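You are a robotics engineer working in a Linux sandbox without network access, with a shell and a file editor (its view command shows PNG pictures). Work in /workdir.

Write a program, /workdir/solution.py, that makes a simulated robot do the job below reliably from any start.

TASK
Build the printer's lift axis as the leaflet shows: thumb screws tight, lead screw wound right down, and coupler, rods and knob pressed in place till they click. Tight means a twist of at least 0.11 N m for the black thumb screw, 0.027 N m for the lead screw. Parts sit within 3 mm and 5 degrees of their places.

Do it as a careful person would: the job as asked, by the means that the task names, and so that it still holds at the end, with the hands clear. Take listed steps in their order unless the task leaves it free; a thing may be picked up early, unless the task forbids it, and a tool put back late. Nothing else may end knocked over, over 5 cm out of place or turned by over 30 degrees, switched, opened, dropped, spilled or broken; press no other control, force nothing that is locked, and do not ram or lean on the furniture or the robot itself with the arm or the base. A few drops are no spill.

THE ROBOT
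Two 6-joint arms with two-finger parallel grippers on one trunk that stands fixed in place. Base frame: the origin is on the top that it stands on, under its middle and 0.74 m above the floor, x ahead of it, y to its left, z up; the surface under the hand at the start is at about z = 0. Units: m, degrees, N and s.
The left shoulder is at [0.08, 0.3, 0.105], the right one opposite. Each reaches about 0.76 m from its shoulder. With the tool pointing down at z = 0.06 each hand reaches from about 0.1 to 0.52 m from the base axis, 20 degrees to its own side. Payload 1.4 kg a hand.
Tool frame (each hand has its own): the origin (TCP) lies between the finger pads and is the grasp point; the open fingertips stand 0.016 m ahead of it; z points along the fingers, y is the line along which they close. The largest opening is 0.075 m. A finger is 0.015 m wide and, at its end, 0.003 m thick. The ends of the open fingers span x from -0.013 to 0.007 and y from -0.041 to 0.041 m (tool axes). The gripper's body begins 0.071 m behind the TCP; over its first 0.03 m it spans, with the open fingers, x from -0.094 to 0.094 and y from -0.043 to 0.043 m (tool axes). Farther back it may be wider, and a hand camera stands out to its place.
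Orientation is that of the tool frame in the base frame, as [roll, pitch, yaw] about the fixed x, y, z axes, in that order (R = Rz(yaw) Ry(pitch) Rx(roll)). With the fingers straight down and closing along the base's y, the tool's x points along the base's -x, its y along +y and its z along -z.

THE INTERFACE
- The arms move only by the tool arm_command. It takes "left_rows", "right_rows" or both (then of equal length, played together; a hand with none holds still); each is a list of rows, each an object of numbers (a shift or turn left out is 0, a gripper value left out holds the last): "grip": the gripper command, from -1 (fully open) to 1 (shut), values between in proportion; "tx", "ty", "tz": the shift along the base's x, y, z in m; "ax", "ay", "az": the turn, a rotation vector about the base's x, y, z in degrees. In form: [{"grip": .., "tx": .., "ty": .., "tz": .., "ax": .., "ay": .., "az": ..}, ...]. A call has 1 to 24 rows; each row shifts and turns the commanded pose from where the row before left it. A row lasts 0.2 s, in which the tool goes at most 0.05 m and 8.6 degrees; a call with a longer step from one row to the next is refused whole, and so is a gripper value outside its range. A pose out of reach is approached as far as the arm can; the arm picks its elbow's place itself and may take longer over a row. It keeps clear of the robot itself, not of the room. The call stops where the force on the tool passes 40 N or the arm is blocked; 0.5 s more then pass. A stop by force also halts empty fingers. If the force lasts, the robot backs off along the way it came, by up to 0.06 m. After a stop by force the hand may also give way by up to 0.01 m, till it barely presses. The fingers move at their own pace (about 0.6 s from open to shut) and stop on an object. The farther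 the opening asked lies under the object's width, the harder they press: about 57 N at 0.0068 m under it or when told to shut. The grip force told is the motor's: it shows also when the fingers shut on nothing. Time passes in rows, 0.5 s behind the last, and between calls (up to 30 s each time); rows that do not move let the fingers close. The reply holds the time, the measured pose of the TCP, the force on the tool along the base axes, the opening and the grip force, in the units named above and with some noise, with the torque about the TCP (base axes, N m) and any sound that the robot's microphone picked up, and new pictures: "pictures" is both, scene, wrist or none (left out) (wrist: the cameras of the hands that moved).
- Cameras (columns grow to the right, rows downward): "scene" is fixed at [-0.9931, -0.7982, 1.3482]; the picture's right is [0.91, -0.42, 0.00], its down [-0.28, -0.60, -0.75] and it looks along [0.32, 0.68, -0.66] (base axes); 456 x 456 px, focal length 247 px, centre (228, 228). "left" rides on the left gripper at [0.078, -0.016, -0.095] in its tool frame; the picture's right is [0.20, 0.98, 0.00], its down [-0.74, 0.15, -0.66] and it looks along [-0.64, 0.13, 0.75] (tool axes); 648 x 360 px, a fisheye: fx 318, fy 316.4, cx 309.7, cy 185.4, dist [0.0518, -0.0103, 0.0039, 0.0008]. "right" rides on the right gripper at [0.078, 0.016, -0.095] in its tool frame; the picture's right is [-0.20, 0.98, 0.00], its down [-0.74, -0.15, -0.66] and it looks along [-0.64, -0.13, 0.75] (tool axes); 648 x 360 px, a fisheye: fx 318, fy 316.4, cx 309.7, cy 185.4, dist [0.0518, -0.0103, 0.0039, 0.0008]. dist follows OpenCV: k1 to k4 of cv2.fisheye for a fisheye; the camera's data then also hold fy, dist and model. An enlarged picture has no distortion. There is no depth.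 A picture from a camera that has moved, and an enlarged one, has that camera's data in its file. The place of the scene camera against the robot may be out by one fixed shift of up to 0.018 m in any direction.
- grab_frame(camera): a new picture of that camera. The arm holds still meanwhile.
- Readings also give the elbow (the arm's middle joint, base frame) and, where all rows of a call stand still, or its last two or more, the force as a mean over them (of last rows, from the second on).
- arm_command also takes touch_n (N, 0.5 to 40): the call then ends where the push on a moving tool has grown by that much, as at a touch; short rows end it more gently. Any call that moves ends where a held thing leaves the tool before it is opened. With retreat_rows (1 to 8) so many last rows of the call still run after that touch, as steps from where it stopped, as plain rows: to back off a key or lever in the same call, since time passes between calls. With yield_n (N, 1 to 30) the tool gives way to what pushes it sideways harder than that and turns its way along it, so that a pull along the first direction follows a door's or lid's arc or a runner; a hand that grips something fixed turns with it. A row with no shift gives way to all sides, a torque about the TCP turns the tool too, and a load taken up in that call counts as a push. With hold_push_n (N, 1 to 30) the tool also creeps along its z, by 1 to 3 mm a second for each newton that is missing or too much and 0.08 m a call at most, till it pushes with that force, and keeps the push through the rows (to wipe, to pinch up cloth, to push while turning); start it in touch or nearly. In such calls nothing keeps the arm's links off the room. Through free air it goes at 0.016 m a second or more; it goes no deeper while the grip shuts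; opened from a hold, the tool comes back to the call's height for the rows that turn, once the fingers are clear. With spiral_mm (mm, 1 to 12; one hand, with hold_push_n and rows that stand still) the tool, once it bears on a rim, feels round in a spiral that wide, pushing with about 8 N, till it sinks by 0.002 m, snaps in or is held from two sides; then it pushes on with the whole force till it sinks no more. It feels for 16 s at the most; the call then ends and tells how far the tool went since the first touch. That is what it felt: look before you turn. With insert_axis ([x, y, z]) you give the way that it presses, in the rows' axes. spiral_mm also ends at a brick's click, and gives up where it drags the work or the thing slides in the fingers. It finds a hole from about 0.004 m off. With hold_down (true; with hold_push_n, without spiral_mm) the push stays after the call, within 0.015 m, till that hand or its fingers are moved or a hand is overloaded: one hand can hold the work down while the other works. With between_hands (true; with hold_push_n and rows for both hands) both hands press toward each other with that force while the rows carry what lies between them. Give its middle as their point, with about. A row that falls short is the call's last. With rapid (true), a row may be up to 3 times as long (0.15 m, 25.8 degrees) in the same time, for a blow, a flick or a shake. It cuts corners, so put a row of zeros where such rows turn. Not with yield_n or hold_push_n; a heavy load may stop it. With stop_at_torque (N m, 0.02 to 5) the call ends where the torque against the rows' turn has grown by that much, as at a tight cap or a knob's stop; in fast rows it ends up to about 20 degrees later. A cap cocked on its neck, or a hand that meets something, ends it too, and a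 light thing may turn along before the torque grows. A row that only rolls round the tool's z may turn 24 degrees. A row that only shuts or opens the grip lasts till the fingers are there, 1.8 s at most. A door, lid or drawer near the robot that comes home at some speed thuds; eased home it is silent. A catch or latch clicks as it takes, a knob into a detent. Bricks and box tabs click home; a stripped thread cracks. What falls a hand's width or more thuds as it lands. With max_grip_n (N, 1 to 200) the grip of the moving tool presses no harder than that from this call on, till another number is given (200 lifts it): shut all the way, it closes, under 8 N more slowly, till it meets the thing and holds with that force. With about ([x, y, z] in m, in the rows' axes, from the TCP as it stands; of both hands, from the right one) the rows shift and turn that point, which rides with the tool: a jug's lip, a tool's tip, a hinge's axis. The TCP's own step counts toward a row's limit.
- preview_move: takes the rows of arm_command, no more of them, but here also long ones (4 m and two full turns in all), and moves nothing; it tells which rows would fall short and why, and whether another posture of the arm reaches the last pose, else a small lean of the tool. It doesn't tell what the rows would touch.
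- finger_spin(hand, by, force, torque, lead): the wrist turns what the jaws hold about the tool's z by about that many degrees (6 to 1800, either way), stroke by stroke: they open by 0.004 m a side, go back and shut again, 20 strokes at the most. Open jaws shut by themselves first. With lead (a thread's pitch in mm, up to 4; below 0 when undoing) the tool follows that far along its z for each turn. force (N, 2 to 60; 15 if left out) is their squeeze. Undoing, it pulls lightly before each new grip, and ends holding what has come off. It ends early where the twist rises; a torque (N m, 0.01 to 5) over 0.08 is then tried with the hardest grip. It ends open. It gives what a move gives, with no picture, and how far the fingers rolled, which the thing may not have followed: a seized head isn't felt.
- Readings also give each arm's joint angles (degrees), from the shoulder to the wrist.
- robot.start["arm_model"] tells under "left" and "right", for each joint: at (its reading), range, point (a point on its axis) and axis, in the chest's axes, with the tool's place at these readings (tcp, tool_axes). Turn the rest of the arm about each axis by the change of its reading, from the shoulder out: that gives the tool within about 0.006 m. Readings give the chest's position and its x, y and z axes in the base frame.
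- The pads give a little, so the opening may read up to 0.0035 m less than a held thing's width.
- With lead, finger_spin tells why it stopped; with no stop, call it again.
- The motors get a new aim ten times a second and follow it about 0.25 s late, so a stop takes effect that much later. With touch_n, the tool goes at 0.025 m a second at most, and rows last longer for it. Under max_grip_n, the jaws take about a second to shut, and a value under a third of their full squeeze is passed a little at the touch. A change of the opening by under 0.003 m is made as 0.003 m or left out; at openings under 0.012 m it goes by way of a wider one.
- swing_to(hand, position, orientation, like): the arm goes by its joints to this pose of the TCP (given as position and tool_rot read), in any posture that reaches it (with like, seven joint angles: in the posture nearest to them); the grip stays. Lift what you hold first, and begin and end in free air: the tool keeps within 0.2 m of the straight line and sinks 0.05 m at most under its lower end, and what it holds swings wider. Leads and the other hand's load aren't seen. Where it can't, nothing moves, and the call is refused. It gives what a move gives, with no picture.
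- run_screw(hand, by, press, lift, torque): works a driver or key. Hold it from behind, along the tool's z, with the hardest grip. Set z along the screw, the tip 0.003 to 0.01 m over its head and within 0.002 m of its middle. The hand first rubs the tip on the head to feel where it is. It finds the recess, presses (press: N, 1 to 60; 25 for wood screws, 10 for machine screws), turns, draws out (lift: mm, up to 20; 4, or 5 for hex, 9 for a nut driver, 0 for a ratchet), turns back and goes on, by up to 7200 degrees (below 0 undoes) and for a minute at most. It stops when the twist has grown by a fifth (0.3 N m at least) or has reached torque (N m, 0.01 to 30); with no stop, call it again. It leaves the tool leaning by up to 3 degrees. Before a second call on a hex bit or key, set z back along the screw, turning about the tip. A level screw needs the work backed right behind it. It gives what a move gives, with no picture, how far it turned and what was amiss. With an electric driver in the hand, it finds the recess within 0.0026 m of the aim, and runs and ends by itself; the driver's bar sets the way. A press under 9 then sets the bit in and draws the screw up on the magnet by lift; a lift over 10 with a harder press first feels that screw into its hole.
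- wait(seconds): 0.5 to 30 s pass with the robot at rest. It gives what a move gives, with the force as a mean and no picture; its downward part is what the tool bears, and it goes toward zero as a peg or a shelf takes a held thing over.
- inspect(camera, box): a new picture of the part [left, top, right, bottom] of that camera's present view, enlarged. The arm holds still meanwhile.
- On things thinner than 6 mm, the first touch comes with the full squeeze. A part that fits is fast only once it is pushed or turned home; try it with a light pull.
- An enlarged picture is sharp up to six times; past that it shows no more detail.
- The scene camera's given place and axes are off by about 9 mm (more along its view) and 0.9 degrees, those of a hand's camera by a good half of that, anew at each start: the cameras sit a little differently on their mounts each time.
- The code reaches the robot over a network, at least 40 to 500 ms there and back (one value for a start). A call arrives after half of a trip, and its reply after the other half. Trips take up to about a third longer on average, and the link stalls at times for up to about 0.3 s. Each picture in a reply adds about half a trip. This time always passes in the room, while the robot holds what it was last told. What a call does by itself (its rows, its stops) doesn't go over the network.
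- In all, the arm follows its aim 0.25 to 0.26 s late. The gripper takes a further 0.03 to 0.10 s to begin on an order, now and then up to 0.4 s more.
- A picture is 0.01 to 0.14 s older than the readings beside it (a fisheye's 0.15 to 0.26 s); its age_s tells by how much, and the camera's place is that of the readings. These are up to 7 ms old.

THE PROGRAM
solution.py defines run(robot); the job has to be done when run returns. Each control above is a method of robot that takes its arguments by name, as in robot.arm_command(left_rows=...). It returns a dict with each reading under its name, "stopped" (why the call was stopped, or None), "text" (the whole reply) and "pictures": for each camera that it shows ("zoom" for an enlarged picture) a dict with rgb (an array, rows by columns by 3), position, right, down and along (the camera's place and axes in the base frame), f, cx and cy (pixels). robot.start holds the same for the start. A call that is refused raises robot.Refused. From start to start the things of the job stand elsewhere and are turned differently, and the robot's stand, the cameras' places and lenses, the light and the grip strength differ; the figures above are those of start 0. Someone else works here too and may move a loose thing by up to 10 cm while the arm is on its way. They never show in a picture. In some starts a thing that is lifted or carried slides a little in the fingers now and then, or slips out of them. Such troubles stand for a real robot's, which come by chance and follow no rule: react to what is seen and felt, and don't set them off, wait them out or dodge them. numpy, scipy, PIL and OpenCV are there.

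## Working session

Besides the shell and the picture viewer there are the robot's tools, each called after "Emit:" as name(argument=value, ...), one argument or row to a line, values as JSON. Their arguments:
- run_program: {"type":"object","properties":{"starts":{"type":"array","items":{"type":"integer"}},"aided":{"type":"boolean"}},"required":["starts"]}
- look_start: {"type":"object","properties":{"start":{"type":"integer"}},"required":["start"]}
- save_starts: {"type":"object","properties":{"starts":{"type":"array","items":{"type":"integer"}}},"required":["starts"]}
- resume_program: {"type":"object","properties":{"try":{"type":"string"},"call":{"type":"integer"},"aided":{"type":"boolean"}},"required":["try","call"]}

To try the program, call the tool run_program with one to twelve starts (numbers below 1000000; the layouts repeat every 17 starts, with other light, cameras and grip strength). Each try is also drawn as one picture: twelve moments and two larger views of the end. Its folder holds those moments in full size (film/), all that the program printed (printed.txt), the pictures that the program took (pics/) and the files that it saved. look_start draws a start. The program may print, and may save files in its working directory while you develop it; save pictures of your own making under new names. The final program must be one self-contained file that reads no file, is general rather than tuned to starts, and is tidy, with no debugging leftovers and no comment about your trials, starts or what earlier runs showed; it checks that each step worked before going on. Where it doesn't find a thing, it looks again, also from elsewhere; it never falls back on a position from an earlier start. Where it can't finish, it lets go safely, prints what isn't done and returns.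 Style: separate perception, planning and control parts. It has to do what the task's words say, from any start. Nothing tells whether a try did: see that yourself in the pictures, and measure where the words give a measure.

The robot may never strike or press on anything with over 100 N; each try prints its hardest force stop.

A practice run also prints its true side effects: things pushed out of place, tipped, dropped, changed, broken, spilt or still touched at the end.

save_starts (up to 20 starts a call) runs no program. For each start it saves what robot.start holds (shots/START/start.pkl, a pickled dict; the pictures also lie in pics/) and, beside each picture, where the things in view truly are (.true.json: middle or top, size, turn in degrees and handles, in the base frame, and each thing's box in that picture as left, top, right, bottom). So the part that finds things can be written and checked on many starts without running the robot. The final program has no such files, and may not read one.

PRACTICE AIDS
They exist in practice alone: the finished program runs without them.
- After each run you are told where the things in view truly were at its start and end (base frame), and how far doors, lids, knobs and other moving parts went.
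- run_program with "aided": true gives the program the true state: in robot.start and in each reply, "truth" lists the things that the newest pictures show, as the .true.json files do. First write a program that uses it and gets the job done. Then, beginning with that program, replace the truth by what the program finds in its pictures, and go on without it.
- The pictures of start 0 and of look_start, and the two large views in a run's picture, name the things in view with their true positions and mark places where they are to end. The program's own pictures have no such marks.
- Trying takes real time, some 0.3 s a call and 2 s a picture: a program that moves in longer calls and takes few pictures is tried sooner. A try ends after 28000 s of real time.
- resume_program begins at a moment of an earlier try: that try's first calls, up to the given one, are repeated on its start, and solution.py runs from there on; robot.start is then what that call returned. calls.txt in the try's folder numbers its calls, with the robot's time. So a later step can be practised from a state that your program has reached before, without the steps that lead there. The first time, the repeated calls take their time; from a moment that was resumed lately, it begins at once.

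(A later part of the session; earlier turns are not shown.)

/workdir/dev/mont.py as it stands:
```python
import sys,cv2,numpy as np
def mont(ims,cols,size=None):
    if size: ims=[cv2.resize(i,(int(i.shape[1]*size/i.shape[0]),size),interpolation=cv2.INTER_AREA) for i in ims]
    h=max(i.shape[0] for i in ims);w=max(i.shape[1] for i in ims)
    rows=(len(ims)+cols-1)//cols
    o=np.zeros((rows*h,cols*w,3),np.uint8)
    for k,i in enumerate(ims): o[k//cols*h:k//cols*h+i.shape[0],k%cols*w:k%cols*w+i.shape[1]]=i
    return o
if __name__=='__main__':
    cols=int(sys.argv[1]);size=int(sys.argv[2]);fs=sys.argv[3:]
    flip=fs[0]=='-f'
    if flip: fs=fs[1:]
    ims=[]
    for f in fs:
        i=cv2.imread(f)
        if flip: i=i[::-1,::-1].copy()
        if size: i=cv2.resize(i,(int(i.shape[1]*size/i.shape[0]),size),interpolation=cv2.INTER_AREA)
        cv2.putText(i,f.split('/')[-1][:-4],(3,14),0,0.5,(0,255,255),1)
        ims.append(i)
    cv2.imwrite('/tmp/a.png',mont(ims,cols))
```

```bash
cd /workdir; cat dev/src/b_tparts.py; cat dev/lib.py
```

```text
def bar(colour, z0, z1, holes=()):
    return Solid(octagon(116, 34, 8), z0, z1, colour, holes=holes, bevel=0.7)


POST_Y, ROD_X = 31.0, 42.0
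RIPPLE, THREAD_END = 2 * MM, 94.5 * MM
SHAPES = {
    'foot': [Solid(octagon(150, 86, 6), 2, 8, 'dark', bevel=0.7),
             Solid(octagon(116, 54.2, 8), 8, 28, 'teal', bevel=0.7,
                   holes=[octagon(42.7, 42.7, 3.5), disc(10.1, ROD_X), disc(10.1, -ROD_X)]),
             *(Solid(disc(14, 0, y), 8, 45.4, 'teal', holes=[disc(5.6, 0, y)], bevel=0.7) for y in (POST_Y, -POST_Y))],
    'motor': [Solid(octagon(42, 42, 4), 0, 8.5, 'alloy'), Solid(octagon(41.8, 41.8, 6), 8.5, 29.6, 'dark'),
              Solid(octagon(42, 42, 4), 29.6, 38, 'alloy',
                    holes=[disc(3, x, y) for x in (-15.5, 15.5) for y in (-15.5, 15.5)]),
              Solid(disc(22.3), 38, 40, 'alloy'), Solid(disc(5), 40, 60, 'steel')],
    'strap': [Solid(octagon(78, 34, 7), 0, 8.2, 'orange', bevel=0.7,
                    holes=[disc(22.4), disc(5.2, POST_Y), disc(5.2, -POST_Y)])],
    'screw': [Solid(disc(4.8), 0, 16, 'steel'), Solid(disc(9.8), 16, 21, 'dark'), Solid(disc(16.4), 21, 32, 'dark')],
    'coupler': [Solid(disc(19), 0, 25, 'blue', bevel=0.8, holes=[disc(8.8)], under=[disc(5.6)])],
    'rod': [Solid(disc(10), 0, 159, 'steel', bevel=0.1), Solid(disc(10.05), 159, 167.8, 'dark', bevel=0.1),
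            Solid(disc(9.95), 167.8, 168.8, 'steel', bevel=0.1), Solid(disc(7.6), 168.8, 170, 'steel', bevel=0.1)],
    'sleeve': [Solid(disc(20), 0, 60, 'white', holes=[disc(11.8)], under=[disc(11.8)])],
    'carriage': [bar('orange', 0, 16, [disc(14.9, ROD_X), disc(14.9, -ROD_X)]),
                 Solid(disc(21.5), 16, 20.2, 'gold', holes=[disc(10.3)])],
    'bushing': [Solid(disc(14.8), 0, 15, 'gold'), Solid(disc(21), 15, 24, 'gold', holes=[disc(11.7)])],
    'lead screw': [Solid(disc(8), 0, 135, 'steel')],
    'top block': [bar('teal', 0, 18), Solid(disc(22), 18, 19, 'steel', holes=[disc(8.5)])],
    'knob': [Solid(disc(25.2), 0, 17, 'red', under=[disc(9)])],
    'stand': [Solid(octagon(220, 42, 4), 0, 4.5, 'slate'),
              Solid(octagon(196, 25, 4), 4.5, 25.5, 'slate',
                    holes=[disc(11.5, 84), disc(11.5, 42), disc(9.3), disc(5.4, -42), disc(5.4, -84)])],
}


def kind_of(name):
    return name.rstrip(' 12')


def shape_of(name):
    return SHAPES[kind_of(name)]


def bounds(solids):
    """Lowest and highest corner of the box round the solids."""
    corners = np.vstack([np.c_[s.outline, np.full(len(s.outline), z)] for s in solids for z in (s.z0, s.z1)])
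    return corners.min(0), corners.max(0)


def middle_of(name):
    return sum(bounds(shape_of(name))) / 2


def corners_of(solids):
    return np.array(list(itertools.product(*np.array(bounds(solids)).T)))


def part_balls(name):
    """Balls (x, y, z, radius) that fill a part."""
    balls = []
    for solid in shape_of(name):
        low, high = bounds([solid])
        radius = float(np.clip((high - low).min() / 2, 0.004, 0.011))
        spans = [np.linspace(a + radius, b - radius, 1 + int((b - a) / radius / 2)) if b - a > 2.4 * radius
                 else [(a + b) / 2] for a, b in zip(low, high)]
        balls += [(*centre, radius) for centre in itertools.product(*spans)]
    return np.array(balls)


SYMMETRY = {'foot': 2, 'motor': 4, 'strap': 2, 'carriage': 2, 'top block': 2, 'stand': 2}


def symmetry_of(name):
    """How many turns about its upright axis leave a part the same; 0 for a round one."""
    return SYMMETRY.get(kind_of(name), 0)


def roughness_of(name):
    """How far a part's outline strays from its model; knurled ones stray more."""
    return (0.4 if kind_of(name) in ('screw', 'knob') else 0.2) * MM


def top_of(name):
    return bounds(shape_of(name))[1] * Z


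def is_long(name):
    return top_of(name)[2] > 0.1


def end_for_end(name):
    return shift(*top_of(name)) @ turn(Y, 180)


def main_solid(name):
    return max(shape_of(name), key=lambda solid: np.prod(np.subtract(*bounds([solid])[::-1])))


def heart_of(name):
    return sum(bounds([main_solid(name)])) / 2


def reach_of(name):
    return float(np.linalg.norm(corners_of(shape_of(name)) - heart_of(name), axis=1).max())


def is_lying(pose):
    return 30 < lean_of(pose) < 150


def yaws_of(name, rest, step_):
    """Turns about the vertical, so many degrees apart, that tell a part's poses in one way of resting apart."""
    if is_lying(rest):
        return np.arange(0, 360, step_)
    return np.arange(0, 360 / symmetry_of(name), step_) if symmetry_of(name) else np.zeros(1)


TUMBLES = {'motor': [(Y, 90)], 'strap': [(X, 90)], 'carriage': [(X, 90), (Y, 180)], 'top block': [(X, 90), (Y, 180)]}


def laid_down(name, T):
    """A part turned as T is, with its lowest corner on the table and its heart over the origin."""
    return moved(T, -np.r_[apply(T, heart_of(name))[:2], apply(T, corners_of(shape_of(name)))[:, 2].min()])


def resting_poses(name):
    """The ways a part can rest on the table, as frames from the spot under its heart; upright first."""
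    if symmetry_of(name):
        return [np.eye(4)] + [laid_down(name, turn(*tumble)) for tumble in TUMBLES.get(name, ())]
    profile = np.array([(side * s.circle[2], z) for s in shape_of(name) for side in (-1, 1) for z in (s.z0, s.z1)])
    hull, poses = ConvexHull(profile), []
    for (out, up, offset), (a, b) in zip(hull.equations, hull.simplices):
        if out > -1e-6 and norm(profile[a] - profile[b]) > max(0.008, 0.3 * -offset, 0.1 * np.ptp(profile[:, 1])):
            T = shift(z=-offset) @ turn(Y, np.degrees(np.arctan2(out, -up)))
            poses.append(moved(T, -apply(T, heart_of(name)) * [1, 1, 0]))
    return [T for T in sorted(poses, key=lean_of) if lean_of(T) < 150 or kind_of(name) != 'sleeve']
import glob as _g, os as _o, pickle, time, json, sys, resource, traceback
for _f in sorted(_g.glob('/workdir/dev/src/*.py')):
    exec(compile(open(_f).read(), _f, 'exec'))
np.set_printoptions(precision=4, suppress=True, linewidth=200)
from mont import mont
def load(n): return pickle.load(open(_g.glob('/workdir/runs/%s*/log.pkl'%n)[0],'rb'))
def cam_pose(p): return frame(Rotation.from_matrix(np.array([p['right'],p['down'],p['along']]).T).as_matrix(),p['position'])
def tool_pose(s,h): return frame(Rotation.from_euler('xyz',s[h+'_tool_rot'],degrees=True).as_matrix(),s[h+'_position'])
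def tint0(rgb):
    t=tones_of(cv2.blur(rgb,(5,5)))[::4,::4].reshape(-1,3)
    m=(t[:,0]>0.05)&(t[:,0]<0.45)&(t[:,1]<-0.25)&(t[:,1]>-0.8)&(t[:,2]>3.8)
    return np.median(t[m,:2],0) if m.sum()>50 else np.array([0.22,-0.45])
def draw(img,view,outline,T,col=(0,255,0),k=1):
    for p in view.project(apply(T,outline.points)):
        if np.abs(p).max()<5000: cv2.circle(img,(int(round(((p[0]+.5)*k-.5)*8)),int(round(((p[1]+.5)*k-.5)*8))),8,col,-1,cv2.LINE_AA,3)
    return img
def show(ims,cols,size=None,flip=True,name='/tmp/a.png'):
    cv2.imwrite(name,mont([np.ascontiguousarray(i[::-1,::-1,::-1] if flip else i[...,::-1]) for i in ims],cols,size))
class Tracer:
    """dev only: text log + pickled fits"""
    def __init__(s): s.f=None; s.n=0; s.link=None; s.calls=0; s.keep=True; s.quiet=(); s.seen=[]; s.note=lambda j:''
    def open(s): s.f=open('log.txt','w'); _o.makedirs('fits',exist_ok=True)
    def say(s,*a):
        if s.f: print('[%d %.0f]'%(s.calls,s.link.clock() if s.link else 0),*a,file=s.f,flush=True)
    def __call__(s,what,**k):
        if not s.f or what in s.quiet: return
        if what=='call':
            s.calls+=1;r=k['reply']
            s.last=r
            if 'truth' in r:
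                s.truth=r['truth']
                if s.truth: s.seen.append(s.truth)
            extra=[l for l in r.get('text','').splitlines() if not l.startswith(('clock','left_','right_','chest','left joints','right joints','stops so far','stopped in')) and k['control'] not in('inspect','grab_frame')]
            if extra or r.get('stopped'): s.say('  reply',k['control'],{a:b for a,b in k['arguments'].items() if 'rows' not in a},r.get('stopped'),extra)
        elif what=='settle':
            s.settles=getattr(s,'settles',[])+[k]
        elif what=='settled':
            if len(s.settles)>=5 and norm(s.settles[-1]['miss'])>1.0: s.say('SETTLE',[u['miss'].tolist() for u in s.settles],'dq',s.settles[-1]['dq'],'q',k['q'].round(),'F',k['F'])
            s.settles=[]
        elif what=='step':
            j=k['job'];s.link=j.link;s.say('STEP',k['title'],'cpu %.0f rss %d'%(time.process_time(),resource.getrusage(0).ru_maxrss/1e3),s.note(j))
            r=j.link.robot;j.link.robot=None;pickle.dump((j,s.calls),open('%04d.ck'%s.calls,'wb'));j.link.robot=r
        elif what=='mishap':
            e=k['error'];s.say('MISHAP',type(e).__name__,e,[f.name for f in traceback.extract_tb(e.__traceback__)][1:] if isinstance(e,Setback) else traceback.format_exc())
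        elif what=='survey': pickle.dump(dict(shots=k['shots'],b=s.link.belief.__dict__,truth=s.seen),open('log.pkl','wb'))
        elif what=='fit':
            f=k['fit'];d=to_twist(inverse(k['guess'])@f.pose)*[1e3,1e3,1e3,57.3,57.3,57.3]
            s.say('fit#%d'%s.n,k['hand'],k['name'],'sup %.2f n %d surprise %.1f'%(f.support,f.samples,k['surprise']),'' if k['good'] else 'BAD',d.round(1))
            if s.keep:
                v=k['view'];px=lambda T:v.project(apply(T,k['outline_at'](T).points))
                cv2.imwrite('fits/%d.jpg'%s.n,v.rgb[...,::-1],[cv2.IMWRITE_JPEG_QUALITY,97])
                pickle.dump(dict(name=k['name'],hand=k['hand'],guess=k['guess'],prior=k['prior'],pose=f.pose,info=f.information,sup=f.support,px=px(f.pose),px0=px(k['guess']),lens=(v.focal,v.centre,v.dist,v.table_tint),
                    around=[(n,inverse(s.link.belief.pose(camera_of(k['hand'])))@s.link.belief.pose(n)) for n in list(s.link.belief.local)+list(HANDS)],open={h:s.link.opening(h) for h in HANDS},cam=s.link.belief.pose(camera_of(k['hand'])),q=s.link.belief.reading[k['hand']],play=s.link.belief.play[k['hand']]),open('fits/%d.pkl'%s.n,'wb'))
            s.n+=1
        else: s.say(what,*['%s=%s'%(a,np.round(b,4) if isinstance(b,(np.ndarray,float)) else b) for a,b in k.items()])
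TRACE=Tracer()
def rundir(n): return sorted(_g.glob('/workdir/runs/%s*'%n))[0]
def getfit(run,i):
    d=rundir(run);f=pickle.load(open(f'{d}/fits/{i}.pkl','rb'));rgb=cv2.imread(f'{d}/fits/{i}.jpg')[...,::-1];fo,c,dist,tint=f['lens']
    f['view']=View(dict(rgb=rgb,f=fo[0],fy=fo[1],cx=c[0]+.5,cy=c[1]+.5,dist=dist,model='fisheye' if dist is not None else ''),tint);return f
def fit_around(f):
    others=[(shape_of(n),T) for n,T in f['around'] if n!=f['name'] and kind_of(n) in SHAPES and norm(T[:3,3]-f['pose'][:3,3])<0.2]
    return others,[(finger_bodies(f['open'][n]),T) for n,T in f['around'] if n in HANDS]
TRUE={'axis foot':'foot','lift motor':'motor','motor strap':'strap','black thumb screw':'screw','shaft coupler':'coupler','guide rod':'rod','stop sleeve':'sleeve','lift carriage':'carriage','brass bushing':'bushing','lead screw':'lead screw','top block':'top block','jog knob':'knob'}
```

```bash
cd /workdir; W=240 dev/lg 036_start16 | head -70
```

```text
[0 0] STEP find the parts cpu 0 rss 110 
[13 16] identify name=foot merits=[(0.84, 0, 20), (0.24, 0, 21), (0.11, 0, 64), (0.08, 0, 67)]
[34 46] fit#6 left foot sup 0.30 n 400 surprise 1.2 BAD [ 0.7 -4.7  4.1 -1.6 -0.7 -0.9]
[37 48] fit#7 left foot sup 0.36 n 341 surprise 2.6 BAD [12.5  2.8 -1.8  0.5 -2.6  1.7]
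[53 69] fit#11 left foot sup 0.43 n 432 surprise 1.1 BAD [-1.5 -1.5  2.8 -0.4  0.2 -0.1]
[80 132] identify name=sleeve 2 merits=[(0.87, 0, 0), (0.27, 90, 107), (0.23, 90, 29), (0.23, 90, -151)]
[82 135] identify name=motor merits=[(0.81, 0, -2), (0.78, 0, 88), (0.33, 0, 15)]
[85 139] identify name=strap merits=[(0.93, 0, -3), (0.2, 0, 165), (0.18, 0, 25), (0.18, 0, 25)]
[87 142] identify name=coupler merits=[(0.78, 90, -84), (0.77, 90, -84), (0.76, 90, -83), (0.73, 90, 96)]
[90 145] bore narrow=0.21461523 wide=0.4077285 angle=152.4357
[93 150] identify name=bushing 2 merits=[(0.9, 0, 0), (0.49, 90, -89), (0.47, 90, -89), (0.47, 90, -89)]
[95 152] identify name=knob merits=[(0.86, 0, 0), (0.74, 180, 180), (0.44, 90, -5), (0.44, 90, -60)]
[97 155] identify name=bushing 1 merits=[(0.91, 0, 0), (0.42, 90, -100), (0.39, 90, -94), (0.32, 78, 65)]
[102 168] identify name=sleeve 1 merits=[(0.84, 0, 0), (0.25, 90, 88), (0.24, 90, -91), (0.24, 90, -92)]
[105 172] identify name=top block merits=[(0.69, 0, 177), (0.68, 0, -3), (0.21, 0, 5), (0.17, 0, 132)]
[107 176] identify name=stand merits=[(0.77, 0, 0), (0.25, 0, 175), (0.23, 0, 9), (0.14, 0, 128)]
[109 179] identify name=carriage merits=[(0.77, 0, 178), (0.77, 0, -2), (0.77, 0, -2), (0.2, 0, 34)]
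[111 184] orient merits=[[(0.77, 55), (0.73, 159)], [(0.01, 73), (0.03, 160)]]
[111 184] fit#37 right screw 1 sup 0.25 n 101 surprise 0.6 BAD [ 0.1  0.1 -0.3 -0.3 -0.3 -0. ]
[111 184] fit#38 right screw 2 sup 0.08 n 102 surprise 1.2 BAD [-0.1  0.2 -0.3 -1.  -0.4 -0. ]
[115 191] identify name=screw 1 merits=[(0.87, 90, 33), (0.84, 75, 23), (0.82, 75, 10), (0.76, 75, -83)]
[117 194] identify name=screw 2 merits=[(0.86, 90, 120), (0.86, 90, 120), (0.79, 75, 128), (0.77, 75, 128)]
[117 194] COMPARE foot [-2, 2, 1] 0/0 | carriage [-2, 2, 0] 0/0 | top block [-3, 3, 1] 0/0 | strap [-2, -1, 0] 0/0 | motor [-2, 2, 0] 0/0 | knob [-2, 0, -1] 0/0 | coupler [-2, -1, 0] 91/90 | bushing 1 [-2, 1, 0] 0/0 | bushing 2 [-3, 1, 0] 0
[117 194] STEP turn the foot into reach cpu 23 rss 497 foot [0.219, 0.089] -162 | 
[117 194] site site=False move=False
[117 194] STEP fit the motor cpu 24 rss 497 foot [0.219, 0.089] -162 | 
[117 194] move name=motor hand=left cost=4.5342 tilt=38.0 pinch=[0.   0.   0.03] relay=[0.19, 0.345, 0.0]
[118 194]   reply arm_command {} None ["left hand out of reach, approached as far as the arm can: row 12 (row 12: the arm would meet the robot's body; short by 0.011 m and 5.0 degrees)"]
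[119 202] MISHAP Setback the left arm stopped: a pose was out of reach ['fit', 'fetch', 'take', 'grasp', 'approach', 'travel', 'follow']
[121 203] move name=motor hand=left cost=4.8731 tilt=38.0 pinch=[0.   0.   0.03] relay=[0.19, 0.345, 0.0]
[122 203]   reply arm_command {} None ["left hand out of reach, approached as far as the arm can: row 1 (row 1: the arm would meet the robot's body; short by 0.005 m and 2.0 degrees)"]
[123 207] MISHAP Setback the left arm stopped: a pose was out of reach ['fit', 'fetch', 'take', 'grasp', 'approach', 'travel', 'follow']
[125 208] move name=motor hand=left cost=5.216 tilt=38.0 pinch=[0.   0.   0.03] relay=[0.19, 0.345, 0.0]
[126 208]   reply arm_command {} None ["left hand out of reach, approached as far as the arm can: row 1 (row 1: the arm would meet the robot's body; short by 0.005 m and 2.0 degrees)"]
[127 212] MISHAP Setback the left arm stopped: a pose was out of reach ['fit', 'fetch', 'take', 'grasp', 'approach', 'travel', 'follow']
[129 213] move name=motor hand=left cost=5.4148 tilt=44.0 pinch=[0.   0.   0.03] relay=[0.19, 0.345, 0.0]
[130 213]   reply arm_command {} None ["left hand out of reach, approached as far as the arm can: row 1 (row 1: the arm would meet the robot's body; short by 0.006 m and 3.0 degrees)"]
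[131 217] MISHAP Setback the left arm stopped: a pose was out of reach ['fit', 'fetch', 'take', 'grasp', 'approach', 'travel', 'follow']
[133 218] move name=motor hand=left cost=5.5689 tilt=44.0 pinch=[0.   0.   0.03] relay=[0.19, 0.345, 0.0]
[134 218]   reply arm_command {} None ["left hand out of reach, approached as far as the arm can: row 1 (row 1: the arm would meet the robot's body; short by 0.007 m and 3.0 degrees)"]
[135 222] MISHAP Setback the left arm stopped: a pose was out of reach ['fit', 'fetch', 'take', 'grasp', 'approach', 'travel', 'follow']
[137 223] move name=motor hand=left cost=5.7234 tilt=44.0 pinch=[0.   0.   0.03] relay=[0.19, 0.345, 0.0]
[138 223]   reply arm_command {} None ["left hand out of reach, approached as far as the arm can: row 1 (row 1: the arm would meet the robot's body; short by 0.006 m and 3.0 degrees)"]
[139 226] MISHAP Setback the left arm stopped: a pose was out of reach ['fit', 'fetch', 'take', 'grasp', 'approach', 'travel', 'follow']
[141 228] move name=motor hand=left cost=5.8785 tilt=44.0 pinch=[0.   0.   0.03] relay=[0.19, 0.345, 0.0]
[142 228]   reply arm_command {} None ["left hand out of reach, approached as far as the arm can: row 1 (row 1: the arm would meet the robot's body; short by 0.005 m and 3.0 degrees)"]
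[143 231] MISHAP Setback the left arm stopped: a pose was out of reach ['fit', 'fetch', 'take', 'grasp', 'approach', 'travel', 'follow']
[145 233] move name=motor hand=left cost=6.0363 tilt=44.0 pinch=[0.   0.   0.03] relay=[0.19, 0.345, 0.0]
[146 233]   reply arm_command {} None ["left hand out of reach, approached as far as the arm can: row 1 (row 1: the arm would meet the robot's body; short by 0.006 m and 3.0 degrees)"]
[147 236] MISHAP Setback the left arm stopped: a pose was out of reach ['fit', 'fetch', 'take', 'grasp', 'approach', 'travel', 'follow']
[153 247] END foot [0.219, 0.089] -162 | 
```

```bash
cd /workdir; W=240 dev/lg 036_start6 | grep -v SETTLE | head -90
```

```text
[0 0] STEP find the parts cpu 0 rss 110 
[13 15] identify name=foot merits=[(0.89, 0, 126), (0.89, 0, 126), (0.11, 0, 91), (0.09, 0, 78)]
[52 67] fit#11 left foot sup 0.45 n 108 surprise 1.7 BAD [ 2.1  2.8  2.1  0.4 -0.  -0.2]
[74 120] identify name=motor merits=[(0.81, 0, 1), (0.25, 0, 82), (0.19, 0, 19)]
[77 124] identify name=knob merits=[(0.87, 0, 0), (0.75, 180, 180), (0.46, 90, -59), (0.46, 90, -97)]
[80 129] identify name=strap merits=[(0.92, 0, -178), (0.91, 0, 2), (0.91, 0, 2), (0.17, 0, 154)]
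[82 132] identify name=bushing 2 merits=[(0.81, 0, 0), (0.3, 90, 39), (0.29, 78, -124), (0.28, 180, 180)]
[85 136] identify name=sleeve 1 merits=[(0.86, 0, 0), (0.22, 90, 79), (0.2, 90, -101), (0.19, 90, 79)]
[88 140] identify name=sleeve 2 merits=[(0.88, 0, 0), (0.25, 90, 30), (0.25, 90, -150), (0.06, 90, -63)]
[90 143] identify name=bushing 1 merits=[(0.89, 0, 0), (0.3, 180, 180), (0.27, 90, 143), (0.26, 78, 145)]
[92 145] identify name=coupler merits=[(0.86, 90, 95), (0.85, 90, -84), (0.83, 90, 92), (0.83, 90, -88)]
[95 150] bore narrow=0.45697215 wide=0.027279109 angle=33.554
[100 165] identify name=top block merits=[(0.48, 0, 179), (0.45, 0, -1), (0.23, 0, 16), (0.2, 0, 114)]
[100 165] fit#28 right top block sup 0.52 n 208 surprise 0.7 BAD [-3.   1.2  0.1  0.  -0.1 -0. ]
[103 169] identify name=top block merits=[(0.73, 0, 0), (0.72, 0, 0), (0.28, 0, 163), (0.22, 0, 49)]
[106 173] identify name=stand merits=[(0.85, 0, 0), (0.76, 0, 180), (0.5, 0, 0), (0.11, 0, 96)]
[109 177] identify name=carriage merits=[(0.82, 0, 2), (0.82, 0, 2), (0.81, 0, -178), (0.2, 0, 147)]
[111 179] orient merits=[[(0.53, 43), (0.77, 159)], [(0.0, 65), (0.0, 159)]]
[111 179] fit#36 right screw 1 sup 0.11 n 104 surprise 1.9 BAD [ 0.  -0.4  0.9  1.1 -0.   0. ]
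[111 179] fit#37 right screw 2 sup 0.16 n 102 surprise 2.0 BAD [-0.3 -0.2  1.   0.7 -0.9  0. ]
[113 182] identify name=screw 1 merits=[(0.88, 90, -169), (0.86, 90, -171), (0.83, 75, -171), (0.8, 90, -173)]
[117 188] identify name=screw 2 merits=[(0.0, 90, 147), (0.0, 90, 120), (0.0, 90, 89), (0.0, 90, 52)]
[117 188] fit#39 right screw 2 sup 0.00 n 153 surprise 0.4 BAD [-0.5  1.4 -1.7  1.2  0.  -0.3]
[119 188] identify name=screw 2 merits=[(0.92, 90, 63), (0.8, 90, -118), (0.8, 90, -118), (0.74, 75, 72)]
[119 188] COMPARE foot [2, 2, 1] 0/0 | carriage [1, 1, 0] 0/0 | strap [0, 1, 0] 0/0 | motor [2, 1, 0] 0/0 | knob [1, 1, 0] 0/0 | coupler [1, 1, 0] 89/90 | bushing 1 [2, 1, 0] 0/0 | bushing 2 [1, 1, 0] 0/0 | sleeve 1 [0, 1, 0] 0/0 | sleeve 2
[119 188] STEP turn the foot into reach cpu 25 rss 482 foot [0.184, -0.09] -54 | 
[119 188] site site=False move=False
[119 188] STEP fit the motor cpu 25 rss 482 foot [0.184, -0.09] -54 | 
[119 188] move name=motor hand=left cost=0.6615 tilt=0.0 pinch=[0.   0.   0.03] relay=False
[131 205] gripped name=motor w=0.0418 miss=[ 0.1  0.2 -0.1]
[142 224] fit#46 right motor sup 0.42 n 301 surprise 2.7 BAD [-0.8 -0.1  0.1 -0.   0.2 -0.2]
[151 235] enter name=motor attempt=0 miss=0.7215 past=5.4038 F=[-0.6  0.4 -2.5]
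[153 238] lowered name=motor height=-0.2623 floor=0.0 F=[ 0.6  0.1 -1.7]
[157 241] check name=motor seen=True off=[ 0.1131 -0.3267  0.524 ] angle=0.4981
[157 241] STEP fit the strap cpu 26 rss 482 foot [0.184, -0.09] -54 | motor [0, 0, 0]/0
[157 241] move name=strap hand=left cost=0.9969 tilt=0.0 pinch=[0.     0.     0.0086] relay=False
[167 254] gripped name=strap w=0.0329 miss=[ 0.2 -0.3  0.5]
[185 275] enter name=strap attempt=0 miss=0.3047 past=5.247 F=[-0.2 -0.5  0.5]
[190 281] enter name=strap attempt=0 miss=0.2395 past=1.7879 F=[ 0.1 -0.7  3.4]
[192 284] lowered name=strap height=0.1354 floor=0.0 F=[ 0.9 -1.6  3.2]
[196 291] check name=strap seen=True off=[-0.0511  0.2908  0.2728] angle=0.57
[196 291] STEP fit the screw 1 cpu 28 rss 482 foot [0.184, -0.09] -54 | motor [0, 0, 0]/0 | strap [0, 0, 0]/0
[196 291] move name=screw 1 hand=right cost=7.5429 tilt=90.0 pinch=[0.005 0.    0.027] relay=[0.283, -0.033, 0.002]
[204 303] gripped name=screw 1 w=0.0156 miss=[-0.7  0.1  0.1]
[218 327] lowered name=screw 1 height=-0.6829 floor=0.0 F=[ 0.6 -1.2  3.2]
[220 330] move name=screw 1 hand=left cost=4.2863 tilt=32.0 pinch=[0.0011 0.     0.0287] relay=False
[231 345] gripped name=screw 1 w=0.0156 miss=[ 0.2 -1.   0.4]
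[251 369] enter name=screw 1 attempt=0 miss=0.3403 past=4.6844 F=[0.3 0.9 0.6]
[253 372] lowered name=screw 1 height=6.1026 floor=5.3 F=[-0.2  0.6  1.8]
[257 374] check name=screw 1 seen=True off=[ 0.0291 -0.021   5.4598] angle=0.5164
[257 374] STEP fit the screw 2 cpu 32 rss 482 foot [0.184, -0.09] -54 | strap [0, 0, 0]/0 | screw 1 [0, 0, 5]/0
[257 374] MISHAP Missing the screw 2 is not where it was ['fit', 'fetch']
[264 388] MISHAP Missing the screw 2 is not where it was ['fit', 'fetch']
[268 391] MISHAP Missing the screw 2 is not where it was ['fit', 'fetch']
[272 395] MISHAP Missing the screw 2 is not where it was ['fit', 'fetch']
[276 398] MISHAP Missing the screw 2 is not where it was ['fit', 'fetch']
[280 402] MISHAP Missing the screw 2 is not where it was ['fit', 'fetch']
[284 405] MISHAP Missing the screw 2 is not where it was ['fit', 'fetch']
[288 410] MISHAP Missing the screw 2 is not where it was ['fit', 'fetch']
[293 417] END foot [0.184, -0.09] -54 | strap [0, 0, 0]/0 | screw 1 [0, 0, 5]/0
```

```bash
cd /workdir; W=200 dev/lg 036_start7 | grep -v -E "SETTLE|stroke|press " | head -120
```

```text
[0 0] STEP find the parts cpu 0 rss 110 
[11 14] identify name=foot merits=[(0.18, 0, 99), (0.07, 0, -8), (0.05, 0, 114), (0.05, 0, 11)]
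[11 14] fit#1 right foot sup 0.19 n 469 surprise 2.4 BAD [ -2.    5.8 -10.2   4.2   0.2   0. ]
[14 17] identify name=foot merits=[(0.91, 0, 116), (0.45, 0, 116), (0.1, 0, 154), (0.09, 0, -14)]
[32 42] fit#7 right foot sup 0.48 n 76 surprise 1.6 BAD [ 0.6  2.2 -0.6  0.2 -0.1  0. ]
[54 75] fit#13 left foot sup 0.26 n 114 surprise 1.5 BAD [-1.8  2.2  5.   0.1  0.5 -0.2]
[76 133] identify name=bushing 1 merits=[(0.84, 0, 0), (0.28, 90, 154), (0.27, 180, 180), (0.27, 90, -124)]
[78 136] identify name=bushing 2 merits=[(0.86, 0, 0), (0.3, 180, 180), (0.3, 78, 153), (0.29, 90, -7)]
[80 140] identify name=sleeve 2 merits=[(0.84, 0, 0), (0.21, 90, 173), (0.21, 90, -7), (0.19, 90, 165)]
[82 143] identify name=knob merits=[(0.87, 0, 0), (0.73, 180, 180), (0.51, 90, 8), (0.5, 90, -172)]
[85 148] identify name=strap merits=[(0.77, 0, 1), (0.75, 0, 1), (0.17, 0, 158), (0.15, 0, 29)]
[88 153] identify name=coupler merits=[(0.86, 90, -26), (0.84, 90, -26), (0.73, 90, 153), (0.69, 90, 150)]
[92 157] bore narrow=0.6768418 wide=0.026781773 angle=154.8493
[94 160] identify name=sleeve 1 merits=[(0.88, 0, 0), (0.23, 90, 174), (0.22, 90, -6), (0.21, 90, 165)]
[100 175] identify name=motor merits=[(0.84, 0, -3), (0.82, 0, 87), (0.23, 0, 16)]
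[104 181] identify name=top block merits=[(0.8, 0, 0), (0.21, 0, 166), (0.18, 0, 12), (0.17, 0, 119)]
[106 184] identify name=carriage merits=[(0.84, 0, 2), (0.83, 0, 2), (0.23, 0, 175), (0.18, 0, 32)]
[109 189] identify name=stand merits=[(0.84, 0, 0), (0.67, 0, 180), (0.47, 0, 1), (0.13, 0, 129)]
[111 192] orient merits=[[(0.62, 47), (0.79, 159)], [(0.05, 75), (0.0, 159)]]
[111 192] fit#37 right screw 1 sup 0.12 n 102 surprise 1.8 BAD [-0.  -0.3  0.9  1.  -0.1  0. ]
[111 192] fit#38 right screw 2 sup 0.17 n 102 surprise 1.8 BAD [-0.2 -0.2  0.9  0.8 -0.7  0. ]
[115 198] identify name=screw 1 merits=[(0.88, 90, -46), (0.87, 90, -46), (0.86, 75, -51), (0.75, 75, -48)]
[120 208] identify name=screw 2 merits=[(0.69, 90, 94), (0.65, 75, 104), (0.59, 75, 105), (0.57, 90, 108)]
[120 208] COMPARE foot [1, 1, 1] 0/0 | carriage [-2, 0, 0] 0/0 | top block [0, 0, 0] 0/0 | strap [2, -2, 0] 0/0 | motor [0, -1, 0] 0/0 | knob [1, -1, 0] 0/0 | coupler [1, 1, 0] 89/90 | bushing 1 [3, -
[120 208] STEP turn the foot into reach cpu 24 rss 492 foot [0.175, -0.089] -66 | 
[120 208] site site=False move=False
[120 208] STEP fit the motor cpu 24 rss 492 foot [0.175, -0.089] -66 | 
[120 208] move name=motor hand=right cost=0.8931 tilt=10.0 pinch=[0.   0.   0.03] relay=False
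[133 228] gripped name=motor w=0.0418 miss=[-0.6  0.1  0.5]
[150 252] enter name=motor attempt=0 miss=0.438 past=5.3567 F=[-0.8  0.  -2.1]
[152 255] lowered name=motor height=0.6344 floor=0.0 F=[ 0.3 -1.   3. ]
[156 258] check name=motor seen=True off=[ 0.2024 -0.5434  0.3775] angle=0.2662
[156 258] STEP fit the strap cpu 25 rss 492 foot [0.175, -0.089] -66 | motor [0, 1, 0]/0
[156 258] move name=strap hand=left cost=1.2548 tilt=0.0 pinch=[0.     0.     0.0086] relay=False
[167 274] gripped name=strap w=0.033 miss=[ 0.2  0.4 -0.5]
[168 276] MISHAP BadGrasp the strap cannot reach its place in this grasp ['fit', 'put', '__init__']
[180 295] lowered name=strap height=4.9173 floor=5.0 F=[0.3 1.  0.9]
[182 298] move name=strap hand=left cost=1.2037 tilt=0.0 pinch=[0.     0.     0.0086] relay=False
[189 305] gripped name=strap w=0.033 miss=[0.3 0.2 0.9]
[211 333] enter name=strap attempt=0 miss=0.3695 past=7.3094 F=[ 0.1 -1.1 -0.3]
[216 340] enter name=strap attempt=0 miss=0.5892 past=2.0698 F=[1.  0.1 3.6]
[218 343] lowered name=strap height=0.0308 floor=0.0 F=[ 0.9 -0.5  3.8]
[222 346] check name=strap seen=True off=[-0.0784  0.2256  0.5489] angle=0.5793
[222 346] STEP fit the screw 1 cpu 27 rss 492 foot [0.175, -0.089] -66 | motor [0, 1, 0]/0 | strap [1, 1, 0]/0
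[222 346] move name=screw 1 hand=right cost=7.3205 tilt=90.0 pinch=[-0.002  0.     0.027] relay=[0.187, 0.087, 0.002]
[228 368] fit#62 right screw 1 sup 0.00 n 189 surprise 0.0 BAD [ 0.  0. -0. -0.  0.  0.]
[229 368] hunt name=screw 1 merit=0.0062 change=[ 0.3 10.1 14.1 -1.   0.2  0.1]
[229 368] fit#63 right screw 1 sup 0.01 n 180 surprise 0.7 BAD [-0.  -1.3  2.   0.2 -0.1 -0. ]
[229 368] hunt name=screw 1 merit=0.0 change=[ 0.   1.6 -0.1  0.7 -0.  -0. ]
[229 368] fit#64 right screw 1 sup 0.00 n 189 surprise 0.3 BAD [ 0.   1.2  0.2  0.3 -0.  -0. ]
[229 368] hunt name=screw 1 merit=0.0 change=[ 0.  -2.4 -0.4 -0.2  0.  -0. ]
[229 368] fit#65 right screw 1 sup 0.00 n 190 surprise 0.2 BAD [-0.  -0.2 -0.6 -0.   0.  -0. ]
[230 368] hunt name=screw 1 merit=0.0601 change=[ -0.4 -43.   -4.5  -0.9   0.6  -0. ]
[230 368] fit#66 right screw 1 sup 0.07 n 189 surprise 1.0 BAD [-0.   1.9  3.3  0.1  0.1 -0. ]
[230 368] hunt name=screw 1 merit=0.0 change=[ 0.  10.9  0.2  1.  -0.  -0. ]
[230 368] fit#67 right screw 1 sup 0.00 n 189 surprise 0.2 BAD [-0.  -0.   0.2 -1.1  0.   0. ]
[230 368] hunt name=screw 1 merit=0.0 change=[ 0.  10.9  2.   0.9  0.   0. ]
[230 368] fit#68 right screw 1 sup 0.00 n 190 surprise 0.6 BAD [ 0.   4.4  1.1  1.9 -0.  -0. ]
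[230 368] MISHAP Missing the screw 1 is not where it was ['fit', 'fetch', 'take', 'grasp']
[234 375] fit#69 right screw 1 sup 0.00 n 189 surprise 0.1 BAD [ 0.  -0.2  0.  -0.1  0.  -0. ]
[235 375] hunt name=screw 1 merit=0.0 change=[ 0.   0.6 -1.1  0.2 -0.  -0. ]
[235 375] fit#70 right screw 1 sup 0.00 n 189 surprise 0.1 BAD [ 0.  -0.1 -0.2 -0.  -0.   0. ]
[235 375] hunt name=screw 1 merit=0.0 change=[ 0.  -1.1  1.   0.1  0.  -0. ]
[235 375] fit#71 right screw 1 sup 0.00 n 189 surprise 0.1 BAD [-0.   0.3 -0.   0.  -0.   0. ]
[235 375] hunt name=screw 1 merit=0.0 change=[-0.  -1.   0.8 -0.4  0.   0. ]
[235 375] fit#72 right screw 1 sup 0.00 n 190 surprise 0.0 BAD [-0.  -0.1  0.1 -0.1  0.   0. ]
[236 375] hunt name=screw 1 merit=0.0299 change=[ -0.4 -48.6  -7.9   0.9   0.5  -0.1]
[236 375] fit#73 right screw 1 sup 0.07 n 146 surprise 0.5 BAD [-0.  -4.3  0.5 -2.9  0.   0.1]
[236 375] hunt name=screw 1 merit=0.0164 change=[ 0.2 27.8 18.3  3.4  0.3 -0.1]
[236 375] fit#74 right screw 1 sup 0.01 n 162 surprise 2.6 BAD [ 0.1  7.9 -6.8 -9.1  0.2  0.1]
[236 375] hunt name=screw 1 merit=0.0126 change=[ 0.1 21.8  0.5 -5.6 -0.4  0.4]
[236 375] fit#75 right screw 1 sup 0.00 n 184 surprise 1.7 BAD [-0.  10.4  0.5 -6.4  0.   0.1]
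[239 383] fit#76 right screw 1 sup 0.00 n 190 surprise 0.2 BAD [ 0.1  0.4  0.   0.1 -0.   0. ]
[240 383] hunt name=screw 1 merit=0.0 change=[ 0.   0.6 -0.1  0.3 -0.  -0. ]
[240 383] fit#77 right screw 1 sup 0.00 n 189 surprise 0.4 BAD [ 0.1  1.5  0.1  0.3 -0.  -0. ]
[240 383] hunt name=screw 1 merit=0.0 change=[ 0.1 -0.9  0.9  0.3  0.  -0. ]
[240 383] fit#78 right screw 1 sup 0.00 n 190 surprise 0.1 BAD [ 0.   0.1  0.2  0.1 -0.  -0. ]
[240 383] hunt name=screw 1 merit=0.0 change=[-0.  -1.   0.9 -0.4  0.   0. ]
[240 383] fit#79 right screw 1 sup 0.00 n 189 surprise 0.1 BAD [ 0.   0.3 -0.   0.1 -0.  -0. ]
[241 383] hunt name=screw 1 merit=0.0121 change=[ -0.5 -48.7 -11.    2.4   0.4  -0.1]
[241 383] fit#80 right screw 1 sup 0.04 n 189 surprise 0.3 BAD [ 0.  -0.2 -1.1  0.9 -0.  -0. ]
[241 383] hunt name=screw 1 merit=0.0 change=[ 0.   3.6 -0.4  0.2  0.  -0. ]
[241 383] fit#81 right screw 1 sup 0.00 n 187 surprise 0.5 BAD [ 0.   3.9  1.2  0.7 -0.  -0. ]
[241 383] hunt name=screw 1 merit=0.0 change=[0.1 0.1 1.  0.3 0.  0.1]
[241 383] fit#82 right screw 1 sup 0.00 n 187 surprise 0.4 BAD [ 0.   3.5  0.4  0.4 -0.  -0. ]
[249 400] identify name=screw 1 merits=[(0.74, 75, -142), (0.7, 90, -166), (0.7, 75, -156), (0.63, 90, -167)]
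[249 400] move name=screw 1 hand=right cost=4.4491 tilt=38.0 pinch=[0.0012 0.     0.0286] relay=False
[263 416] gripped name=screw 1 w=0.0034 miss=[ 2.9 -2.2  1.6]
[265 420] MISHAP Missing the screw 1 is not where it was ['fit', 'fetch', 'take', 'grasp', 'close_on']
[269 423] fit#86 right screw 1 sup 0.11 n 106 surprise 2.0 BAD [-0.3  1.9  1.1 -0.7  0.  -0.2]
[270 423] hunt name=screw 1 merit=0.2106 change=[-2.1  2.2  7.4 -1.1 -0.1 -0.2]
[270 423] fit#87 right screw 1 sup 0.16 n 108 surprise 1.3 BAD [-0.2  4.5  0.6  1.7  0.   0.5]
[270 423] hunt name=screw 1 merit=0.1693 change=[-1.6  1.4  5.2 -2.7  0.  -0.8]
[270 423] fit#88 right screw 1 sup 0.18 n 108 surprise 1.5 BAD [-0.1  5.2  0.4  3.1  0.   0.9]
[270 423] hunt name=screw 1 merit=0.1566 change=[ -1.1 -11.3   3.5   1.    0.1   0.3]
[270 423] fit#89 right screw 1 sup 0.20 n 105 surprise 0.4 BAD [-0.4 -0.1  1.5 -0.2 -0.  -0.1]
[271 423] hunt name=screw 1 merit=0.3266 change=[-6.  -3.3 19.4 -5.1  0.4 -1.6]
[271 423] hunt name=screw 1 merit=0.2186 change=[-2.5  3.9  8.8  2.2 -0.1  0.9]
[271 423] fit#91 right screw 1 sup 0.27 n 109 surprise 2.0 BAD [ -1.4 -12.    4.8  -1.2  -0.   -0.3]
[271 423] hunt name=screw 1 merit=0.2157 change=[-3.   2.7  9.9 -0.3  0.   0.2]
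[271 423] fit#92 right screw 1 sup 0.22 n 107 surprise 1.6 BAD [  0.2 -14.7  -0.6  -0.3  -0.   -0.1]
[273 430] fit#93 right screw 1 sup 0.00 n 146 surprise 0.1 BAD [-0.1  0.2  0.1  0.1  0.   0. ]
[274 430] hunt name=screw 1 merit=0.0966 change=[-2.6 -9.3  9.5 -6.2  0.1 -1.8]
[274 430] fit#94 right screw 1 sup 0.18 n 146 surprise 1.5 BAD [-1.4 -1.6  5.1 -0.6 -0.  -0.2]
[274 430] hunt name=screw 1 merit=0.0898 change=[-2.4 -8.6  9.7 -4.3 -0.2 -1.1]
[274 430] fit#95 right screw 1 sup 0.18 n 145 surprise 1.5 BAD [-1.3 -1.7  5.  -1.7 -0.  -0.5]
[274 430] hunt name=screw 1 merit=0.0862 change=[-2.8  2.1  9.9 -6.5 -0.1 -2. ]
[274 430] fit#96 right screw 1 sup 0.09 n 145 surprise 2.1 BAD [-1.2  5.2  3.6 -1.4 -0.1 -0.4]
[275 430] hunt name=screw 1 merit=0.1973 change=[ -4.8 -13.6  17.  -14.1  -0.1  -4. ]
[275 430] fit#97 right screw 1 sup 0.23 n 145 surprise 0.4 BAD [-0.2 -1.2  0.8 -2.2 -0.1 -0.7]
[275 430] hunt name=screw 1 merit=0.1192 change=[-5.1 10.7 16.6  3.3  0.5  0.9]
[275 430] fit#98 right screw 1 sup 0.10 n 121 surprise 1.7 BAD [  0.1 -15.7  -0.1  -0.9   0.   -0.3]
[275 430] hunt name=screw 1 merit=0.1114 change=[-5.1 -9.6 18.6  6.9 -0.   2.4]
[275 430] fit#99 right screw 1 sup 0.14 n 135 surprise 0.8 BAD [-0.2  4.9  0.6 -3.1 -0.  -0.9]
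[285 450] identify name=screw 1 merits=[(0.55, 83, 94), (0.51, 78, 0), (0.45, 75, -41), (0.41, 75, 61)]
[285 450] move name=screw 1 hand=right cost=6.2963 tilt=50.0 pinch=[-0.0038  0.      0.0302] relay=False
[287 456] fit#101 right screw 1 sup 0.39 n 146 surprise 1.8 BAD [-0.2  2.5  0.8  0.5  0.  -0. ]
[288 456] hunt name=screw 1 merit=0.4934 change=[ 0.   5.6  5.6  2.6  1.  -0.2]
[288 456] hunt name=screw 1 merit=0.484 change=[  0.6   0.9 -11.1  -2.   -0.7   0.4]
[288 456] hunt name=screw 1 merit=0.4813 change=[ -0.2  -0.9 -10.4  -8.2   0.2   0.9]
```

```bash
cd /workdir; W=200 dev/lg 036_start7 'STEP fit the screw 1' | grep -v -E "SETTLE|stroke|press |hunt|fit#" | head -70; ls runs/036_start7; grep -n -i -E "screw" runs/036_start7/*.txt | grep -v log.txt | head -20
```

```text
[222 346] STEP fit the screw 1 cpu 27 rss 492 foot [0.175, -0.089] -66 | motor [0, 1, 0]/0 | strap [1, 1, 0]/0
[222 346] move name=screw 1 hand=right cost=7.3205 tilt=90.0 pinch=[-0.002  0.     0.027] relay=[0.187, 0.087, 0.002]
[230 368] MISHAP Missing the screw 1 is not where it was ['fit', 'fetch', 'take', 'grasp']
[249 400] identify name=screw 1 merits=[(0.74, 75, -142), (0.7, 90, -166), (0.7, 75, -156), (0.63, 90, -167)]
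[249 400] move name=screw 1 hand=right cost=4.4491 tilt=38.0 pinch=[0.0012 0.     0.0286] relay=False
[263 416] gripped name=screw 1 w=0.0034 miss=[ 2.9 -2.2  1.6]
[265 420] MISHAP Missing the screw 1 is not where it was ['fit', 'fetch', 'take', 'grasp', 'close_on']
[285 450] identify name=screw 1 merits=[(0.55, 83, 94), (0.51, 78, 0), (0.45, 75, -41), (0.41, 75, 61)]
[285 450] move name=screw 1 hand=right cost=6.2963 tilt=50.0 pinch=[-0.0038  0.      0.0302] relay=False
[289 456] MISHAP Setback the screw 1 has moved ['fit', 'fetch', 'take', 'grasp']
[291 461] move name=screw 1 hand=right cost=8.102 tilt=70.0 pinch=[0.0047 0.     0.0287] relay=False
[298 472] MISHAP Missing the screw 1 is not where it was ['fit', 'fetch', 'take', 'grasp']
[318 502] identify name=screw 1 merits=[(0.55, 90, 21), (0.55, 75, 18), (0.49, 90, 26), (0.48, 75, 20)]
[320 502] identify name=screw 1 merits=[(0.92, 90, -146), (0.75, 75, -142), (0.66, 75, 29), (0.64, 75, -153)]
[320 502] move name=screw 1 hand=right cost=6.5608 tilt=50.0 pinch=[0.0027 0.     0.0292] relay=False
[335 525] gripped name=screw 1 w=0.0034 miss=[ 1.5 -0.5  1.7]
[337 528] MISHAP Missing the screw 1 is not where it was ['fit', 'fetch', 'take', 'grasp', 'close_on']
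[343 531] move name=screw 1 hand=right cost=6.3253 tilt=50.0 pinch=[-0.0027  0.      0.0292] relay=False
[353 549] gripped name=screw 1 w=0.0155 miss=[-0.2  0.5  0.9]
[372 580] enter name=screw 1 attempt=0 miss=0.4161 past=7.1319 F=[1.3 0.2 1. ]
[374 583] lowered name=screw 1 height=6.4839 floor=5.3 F=[-1.3 -3.2  4.5]
[378 586] check name=screw 1 seen=True off=[-0.1044 -0.1012  5.4494] angle=0.386
[378 586] STEP fit the screw 2 cpu 62 rss 492 foot [0.175, -0.089] -66 | strap [0, 1, 0]/0 | screw 1 [0, 1, 5]/0
[378 586] move name=screw 2 hand=right cost=10.4977 tilt=90.0 pinch=[ 0.0029 -0.002   0.016 ] relay=[0.374, 0.011, 0.008]
[390 603] gripped name=screw 2 w=0.0309 miss=[-0.7  1.5  0.3]
[402 628] lowered name=screw 2 height=0.5877 floor=0.0 F=[-2.4 -1.4  2.3]
[404 631] move name=screw 2 hand=left cost=6.3258 tilt=44.0 pinch=[0.0024 0.     0.0295] relay=False
[414 648] gripped name=screw 2 w=0.0153 miss=[ 0.3 -0.7  0.7]
[436 680] enter name=screw 2 attempt=0 miss=0.3277 past=0.8362 F=[-0.3 -0.6  3.8]
[455 697] enter name=screw 2 attempt=1 miss=0.553 past=2.34 F=[-1.1  1.   2.1]
[461 704] enter name=screw 2 attempt=2 miss=0.3811 past=1.7 F=[-0.3 -0.2  2.3]
[465 710] enter name=screw 2 attempt=3 miss=0.0827 past=1.133 F=[-0.1  0.6  0.9]
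[470 716] enter name=screw 2 attempt=4 miss=0.4773 past=1.7757 F=[-0.5  0.5  3.1]
[475 723] enter name=screw 2 attempt=5 miss=0.1438 past=1.3621 F=[-0.1  1.   2.1]
[479 729] enter name=screw 2 attempt=6 miss=0.368 past=-0.1584 F=[0.4 1.  2.8]
[485 736] enter name=screw 2 attempt=7 miss=0.6293 past=0.2015 F=[-1.2  1.1  1.4]
[489 742] enter name=screw 2 attempt=8 miss=0.2737 past=2.2065 F=[0.1 0.3 5. ]
[493 748] enter name=screw 2 attempt=9 miss=0.3714 past=-0.1017 F=[-0.6 -0.5  2.2]
[494 750] MISHAP Setback the screw 2 does not go in ['fit', 'put', 'lower', 'enter']
[508 771] enter name=screw 2 attempt=0 miss=0.466 past=-0.056 F=[-0.1  1.   3.1]
[515 778] enter name=screw 2 attempt=1 miss=0.3408 past=1.6298 F=[ 1.1 -0.9  4.8]
[519 783] enter name=screw 2 attempt=2 miss=0.2182 past=1.2016 F=[0.1 0.4 3.1]
[525 791] enter name=screw 2 attempt=3 miss=0.2817 past=-0.2217 F=[2.3 0.9 4.1]
[529 796] enter name=screw 2 attempt=4 miss=0.2195 past=0.9047 F=[0.8 0.  2.5]
[535 804] enter name=screw 2 attempt=5 miss=0.6022 past=1.0797 F=[-1.  -0.2  3.2]
[542 813] enter name=screw 2 attempt=6 miss=0.5367 past=-0.2342 F=[1.4 0.5 3.2]
[547 820] enter name=screw 2 attempt=7 miss=0.2528 past=1.0572 F=[ 1.1 -0.4  4. ]
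[553 827] enter name=screw 2 attempt=8 miss=0.4785 past=0.5289 F=[2.1 1.3 3.2]
[559 835] enter name=screw 2 attempt=9 miss=0.2078 past=0.2002 F=[ 0.5 -0.3  1.2]
[560 837] MISHAP Setback the screw 2 does not go in ['fit', 'put', 'lower', 'enter']
[580 867] enter name=screw 2 attempt=0 miss=0.7523 past=1.1009 F=[ 0.2 -0.1  4.8]
[588 876] enter name=screw 2 attempt=1 miss=0.2806 past=0.9133 F=[ 0.1 -0.4  4.9]
[592 882] enter name=screw 2 attempt=2 miss=0.2935 past=-0.2956 F=[-0.4  0.   2.9]
[598 889] enter name=screw 2 attempt=3 miss=0.3251 past=1.0824 F=[1.1 1.6 4.8]
[605 898] enter name=screw 2 attempt=4 miss=0.6675 past=1.3742 F=[-0.6  1.9  4.4]
[613 908] enter name=screw 2 attempt=5 miss=0.5151 past=1.4438 F=[-0.2 -1.5  4.5]
[619 916] enter name=screw 2 attempt=6 miss=0.373 past=-0.4073 F=[-0.2 -0.2  3.1]
[625 924] enter name=screw 2 attempt=7 miss=0.181 past=0.0558 F=[-0.7  0.7  2.7]
[630 930] enter name=screw 2 attempt=8 miss=0.4875 past=1.1379 F=[-1.  -0.8  4. ]
[636 939] enter name=screw 2 attempt=9 miss=0.3717 past=-0.0805 F=[-0.7  0.8  3.6]
[637 940] MISHAP Setback the screw 2 does not go in ['fit', 'put', 'lower', 'enter']
[655 969] lowered name=screw 2 height=-0.1958 floor=0.0 F=[-0.5  1.1  1.9]
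[657 972] move name=screw 2 hand=right cost=4.6621 tilt=50.0 pinch=[-0.0015  0.      0.0283] relay=False
[672 997] gripped name=screw 2 w=0.0155 miss=[0.7 0.2 0.2]
[694 1028] enter name=screw 2 attempt=0 miss=0.5589 past=7.5871 F=[-0.1  0.1  0.9]
[696 1030] lowered name=screw 2 height=5.55 floor=5.3 F=[-0.5 -1.7  4.1]
[700 1033] check name=screw 2 seen=True off=[-0.0996  0.3142  5.149 ] angle=0.221
[700 1033] STEP run screw 1 in cpu 74 rss 492 foot [0.175, -0.089] -66 | screw 1 [0, 1, 5]/0 | screw 2 [0, 0, 5]/0
[792 1247]   reply arm_command {'stop_at_torque': 0.15} stopped in row 3 (right hand): the torque grew by the amount asked; the commanded pose is now the measured one []
[798 1256] check name=screw 1 seen=True off=[0.1805 0.1122 0.0621] angle=0.0962
0000.ck
0120.ck
0156.ck
0222.ck
0378.ck
0700.ck
0798.ck
0931.ck
0972.ck
1012.ck
1049.ck
1082.ck
calls.txt
film
film.png
fits
log.pkl
log.txt
pics
printed.txt
solution.py
runs/036_start7/printed.txt:1:Stopped, as the sleeve 1 sticks above its place. Not done: fit the sleeve 1, fit the sleeve 2, fit the carriage, fit the bushing 1, fit the bushing 2, fit the lead screw, wind the lead screw down, fit the top block, fit the knob
```

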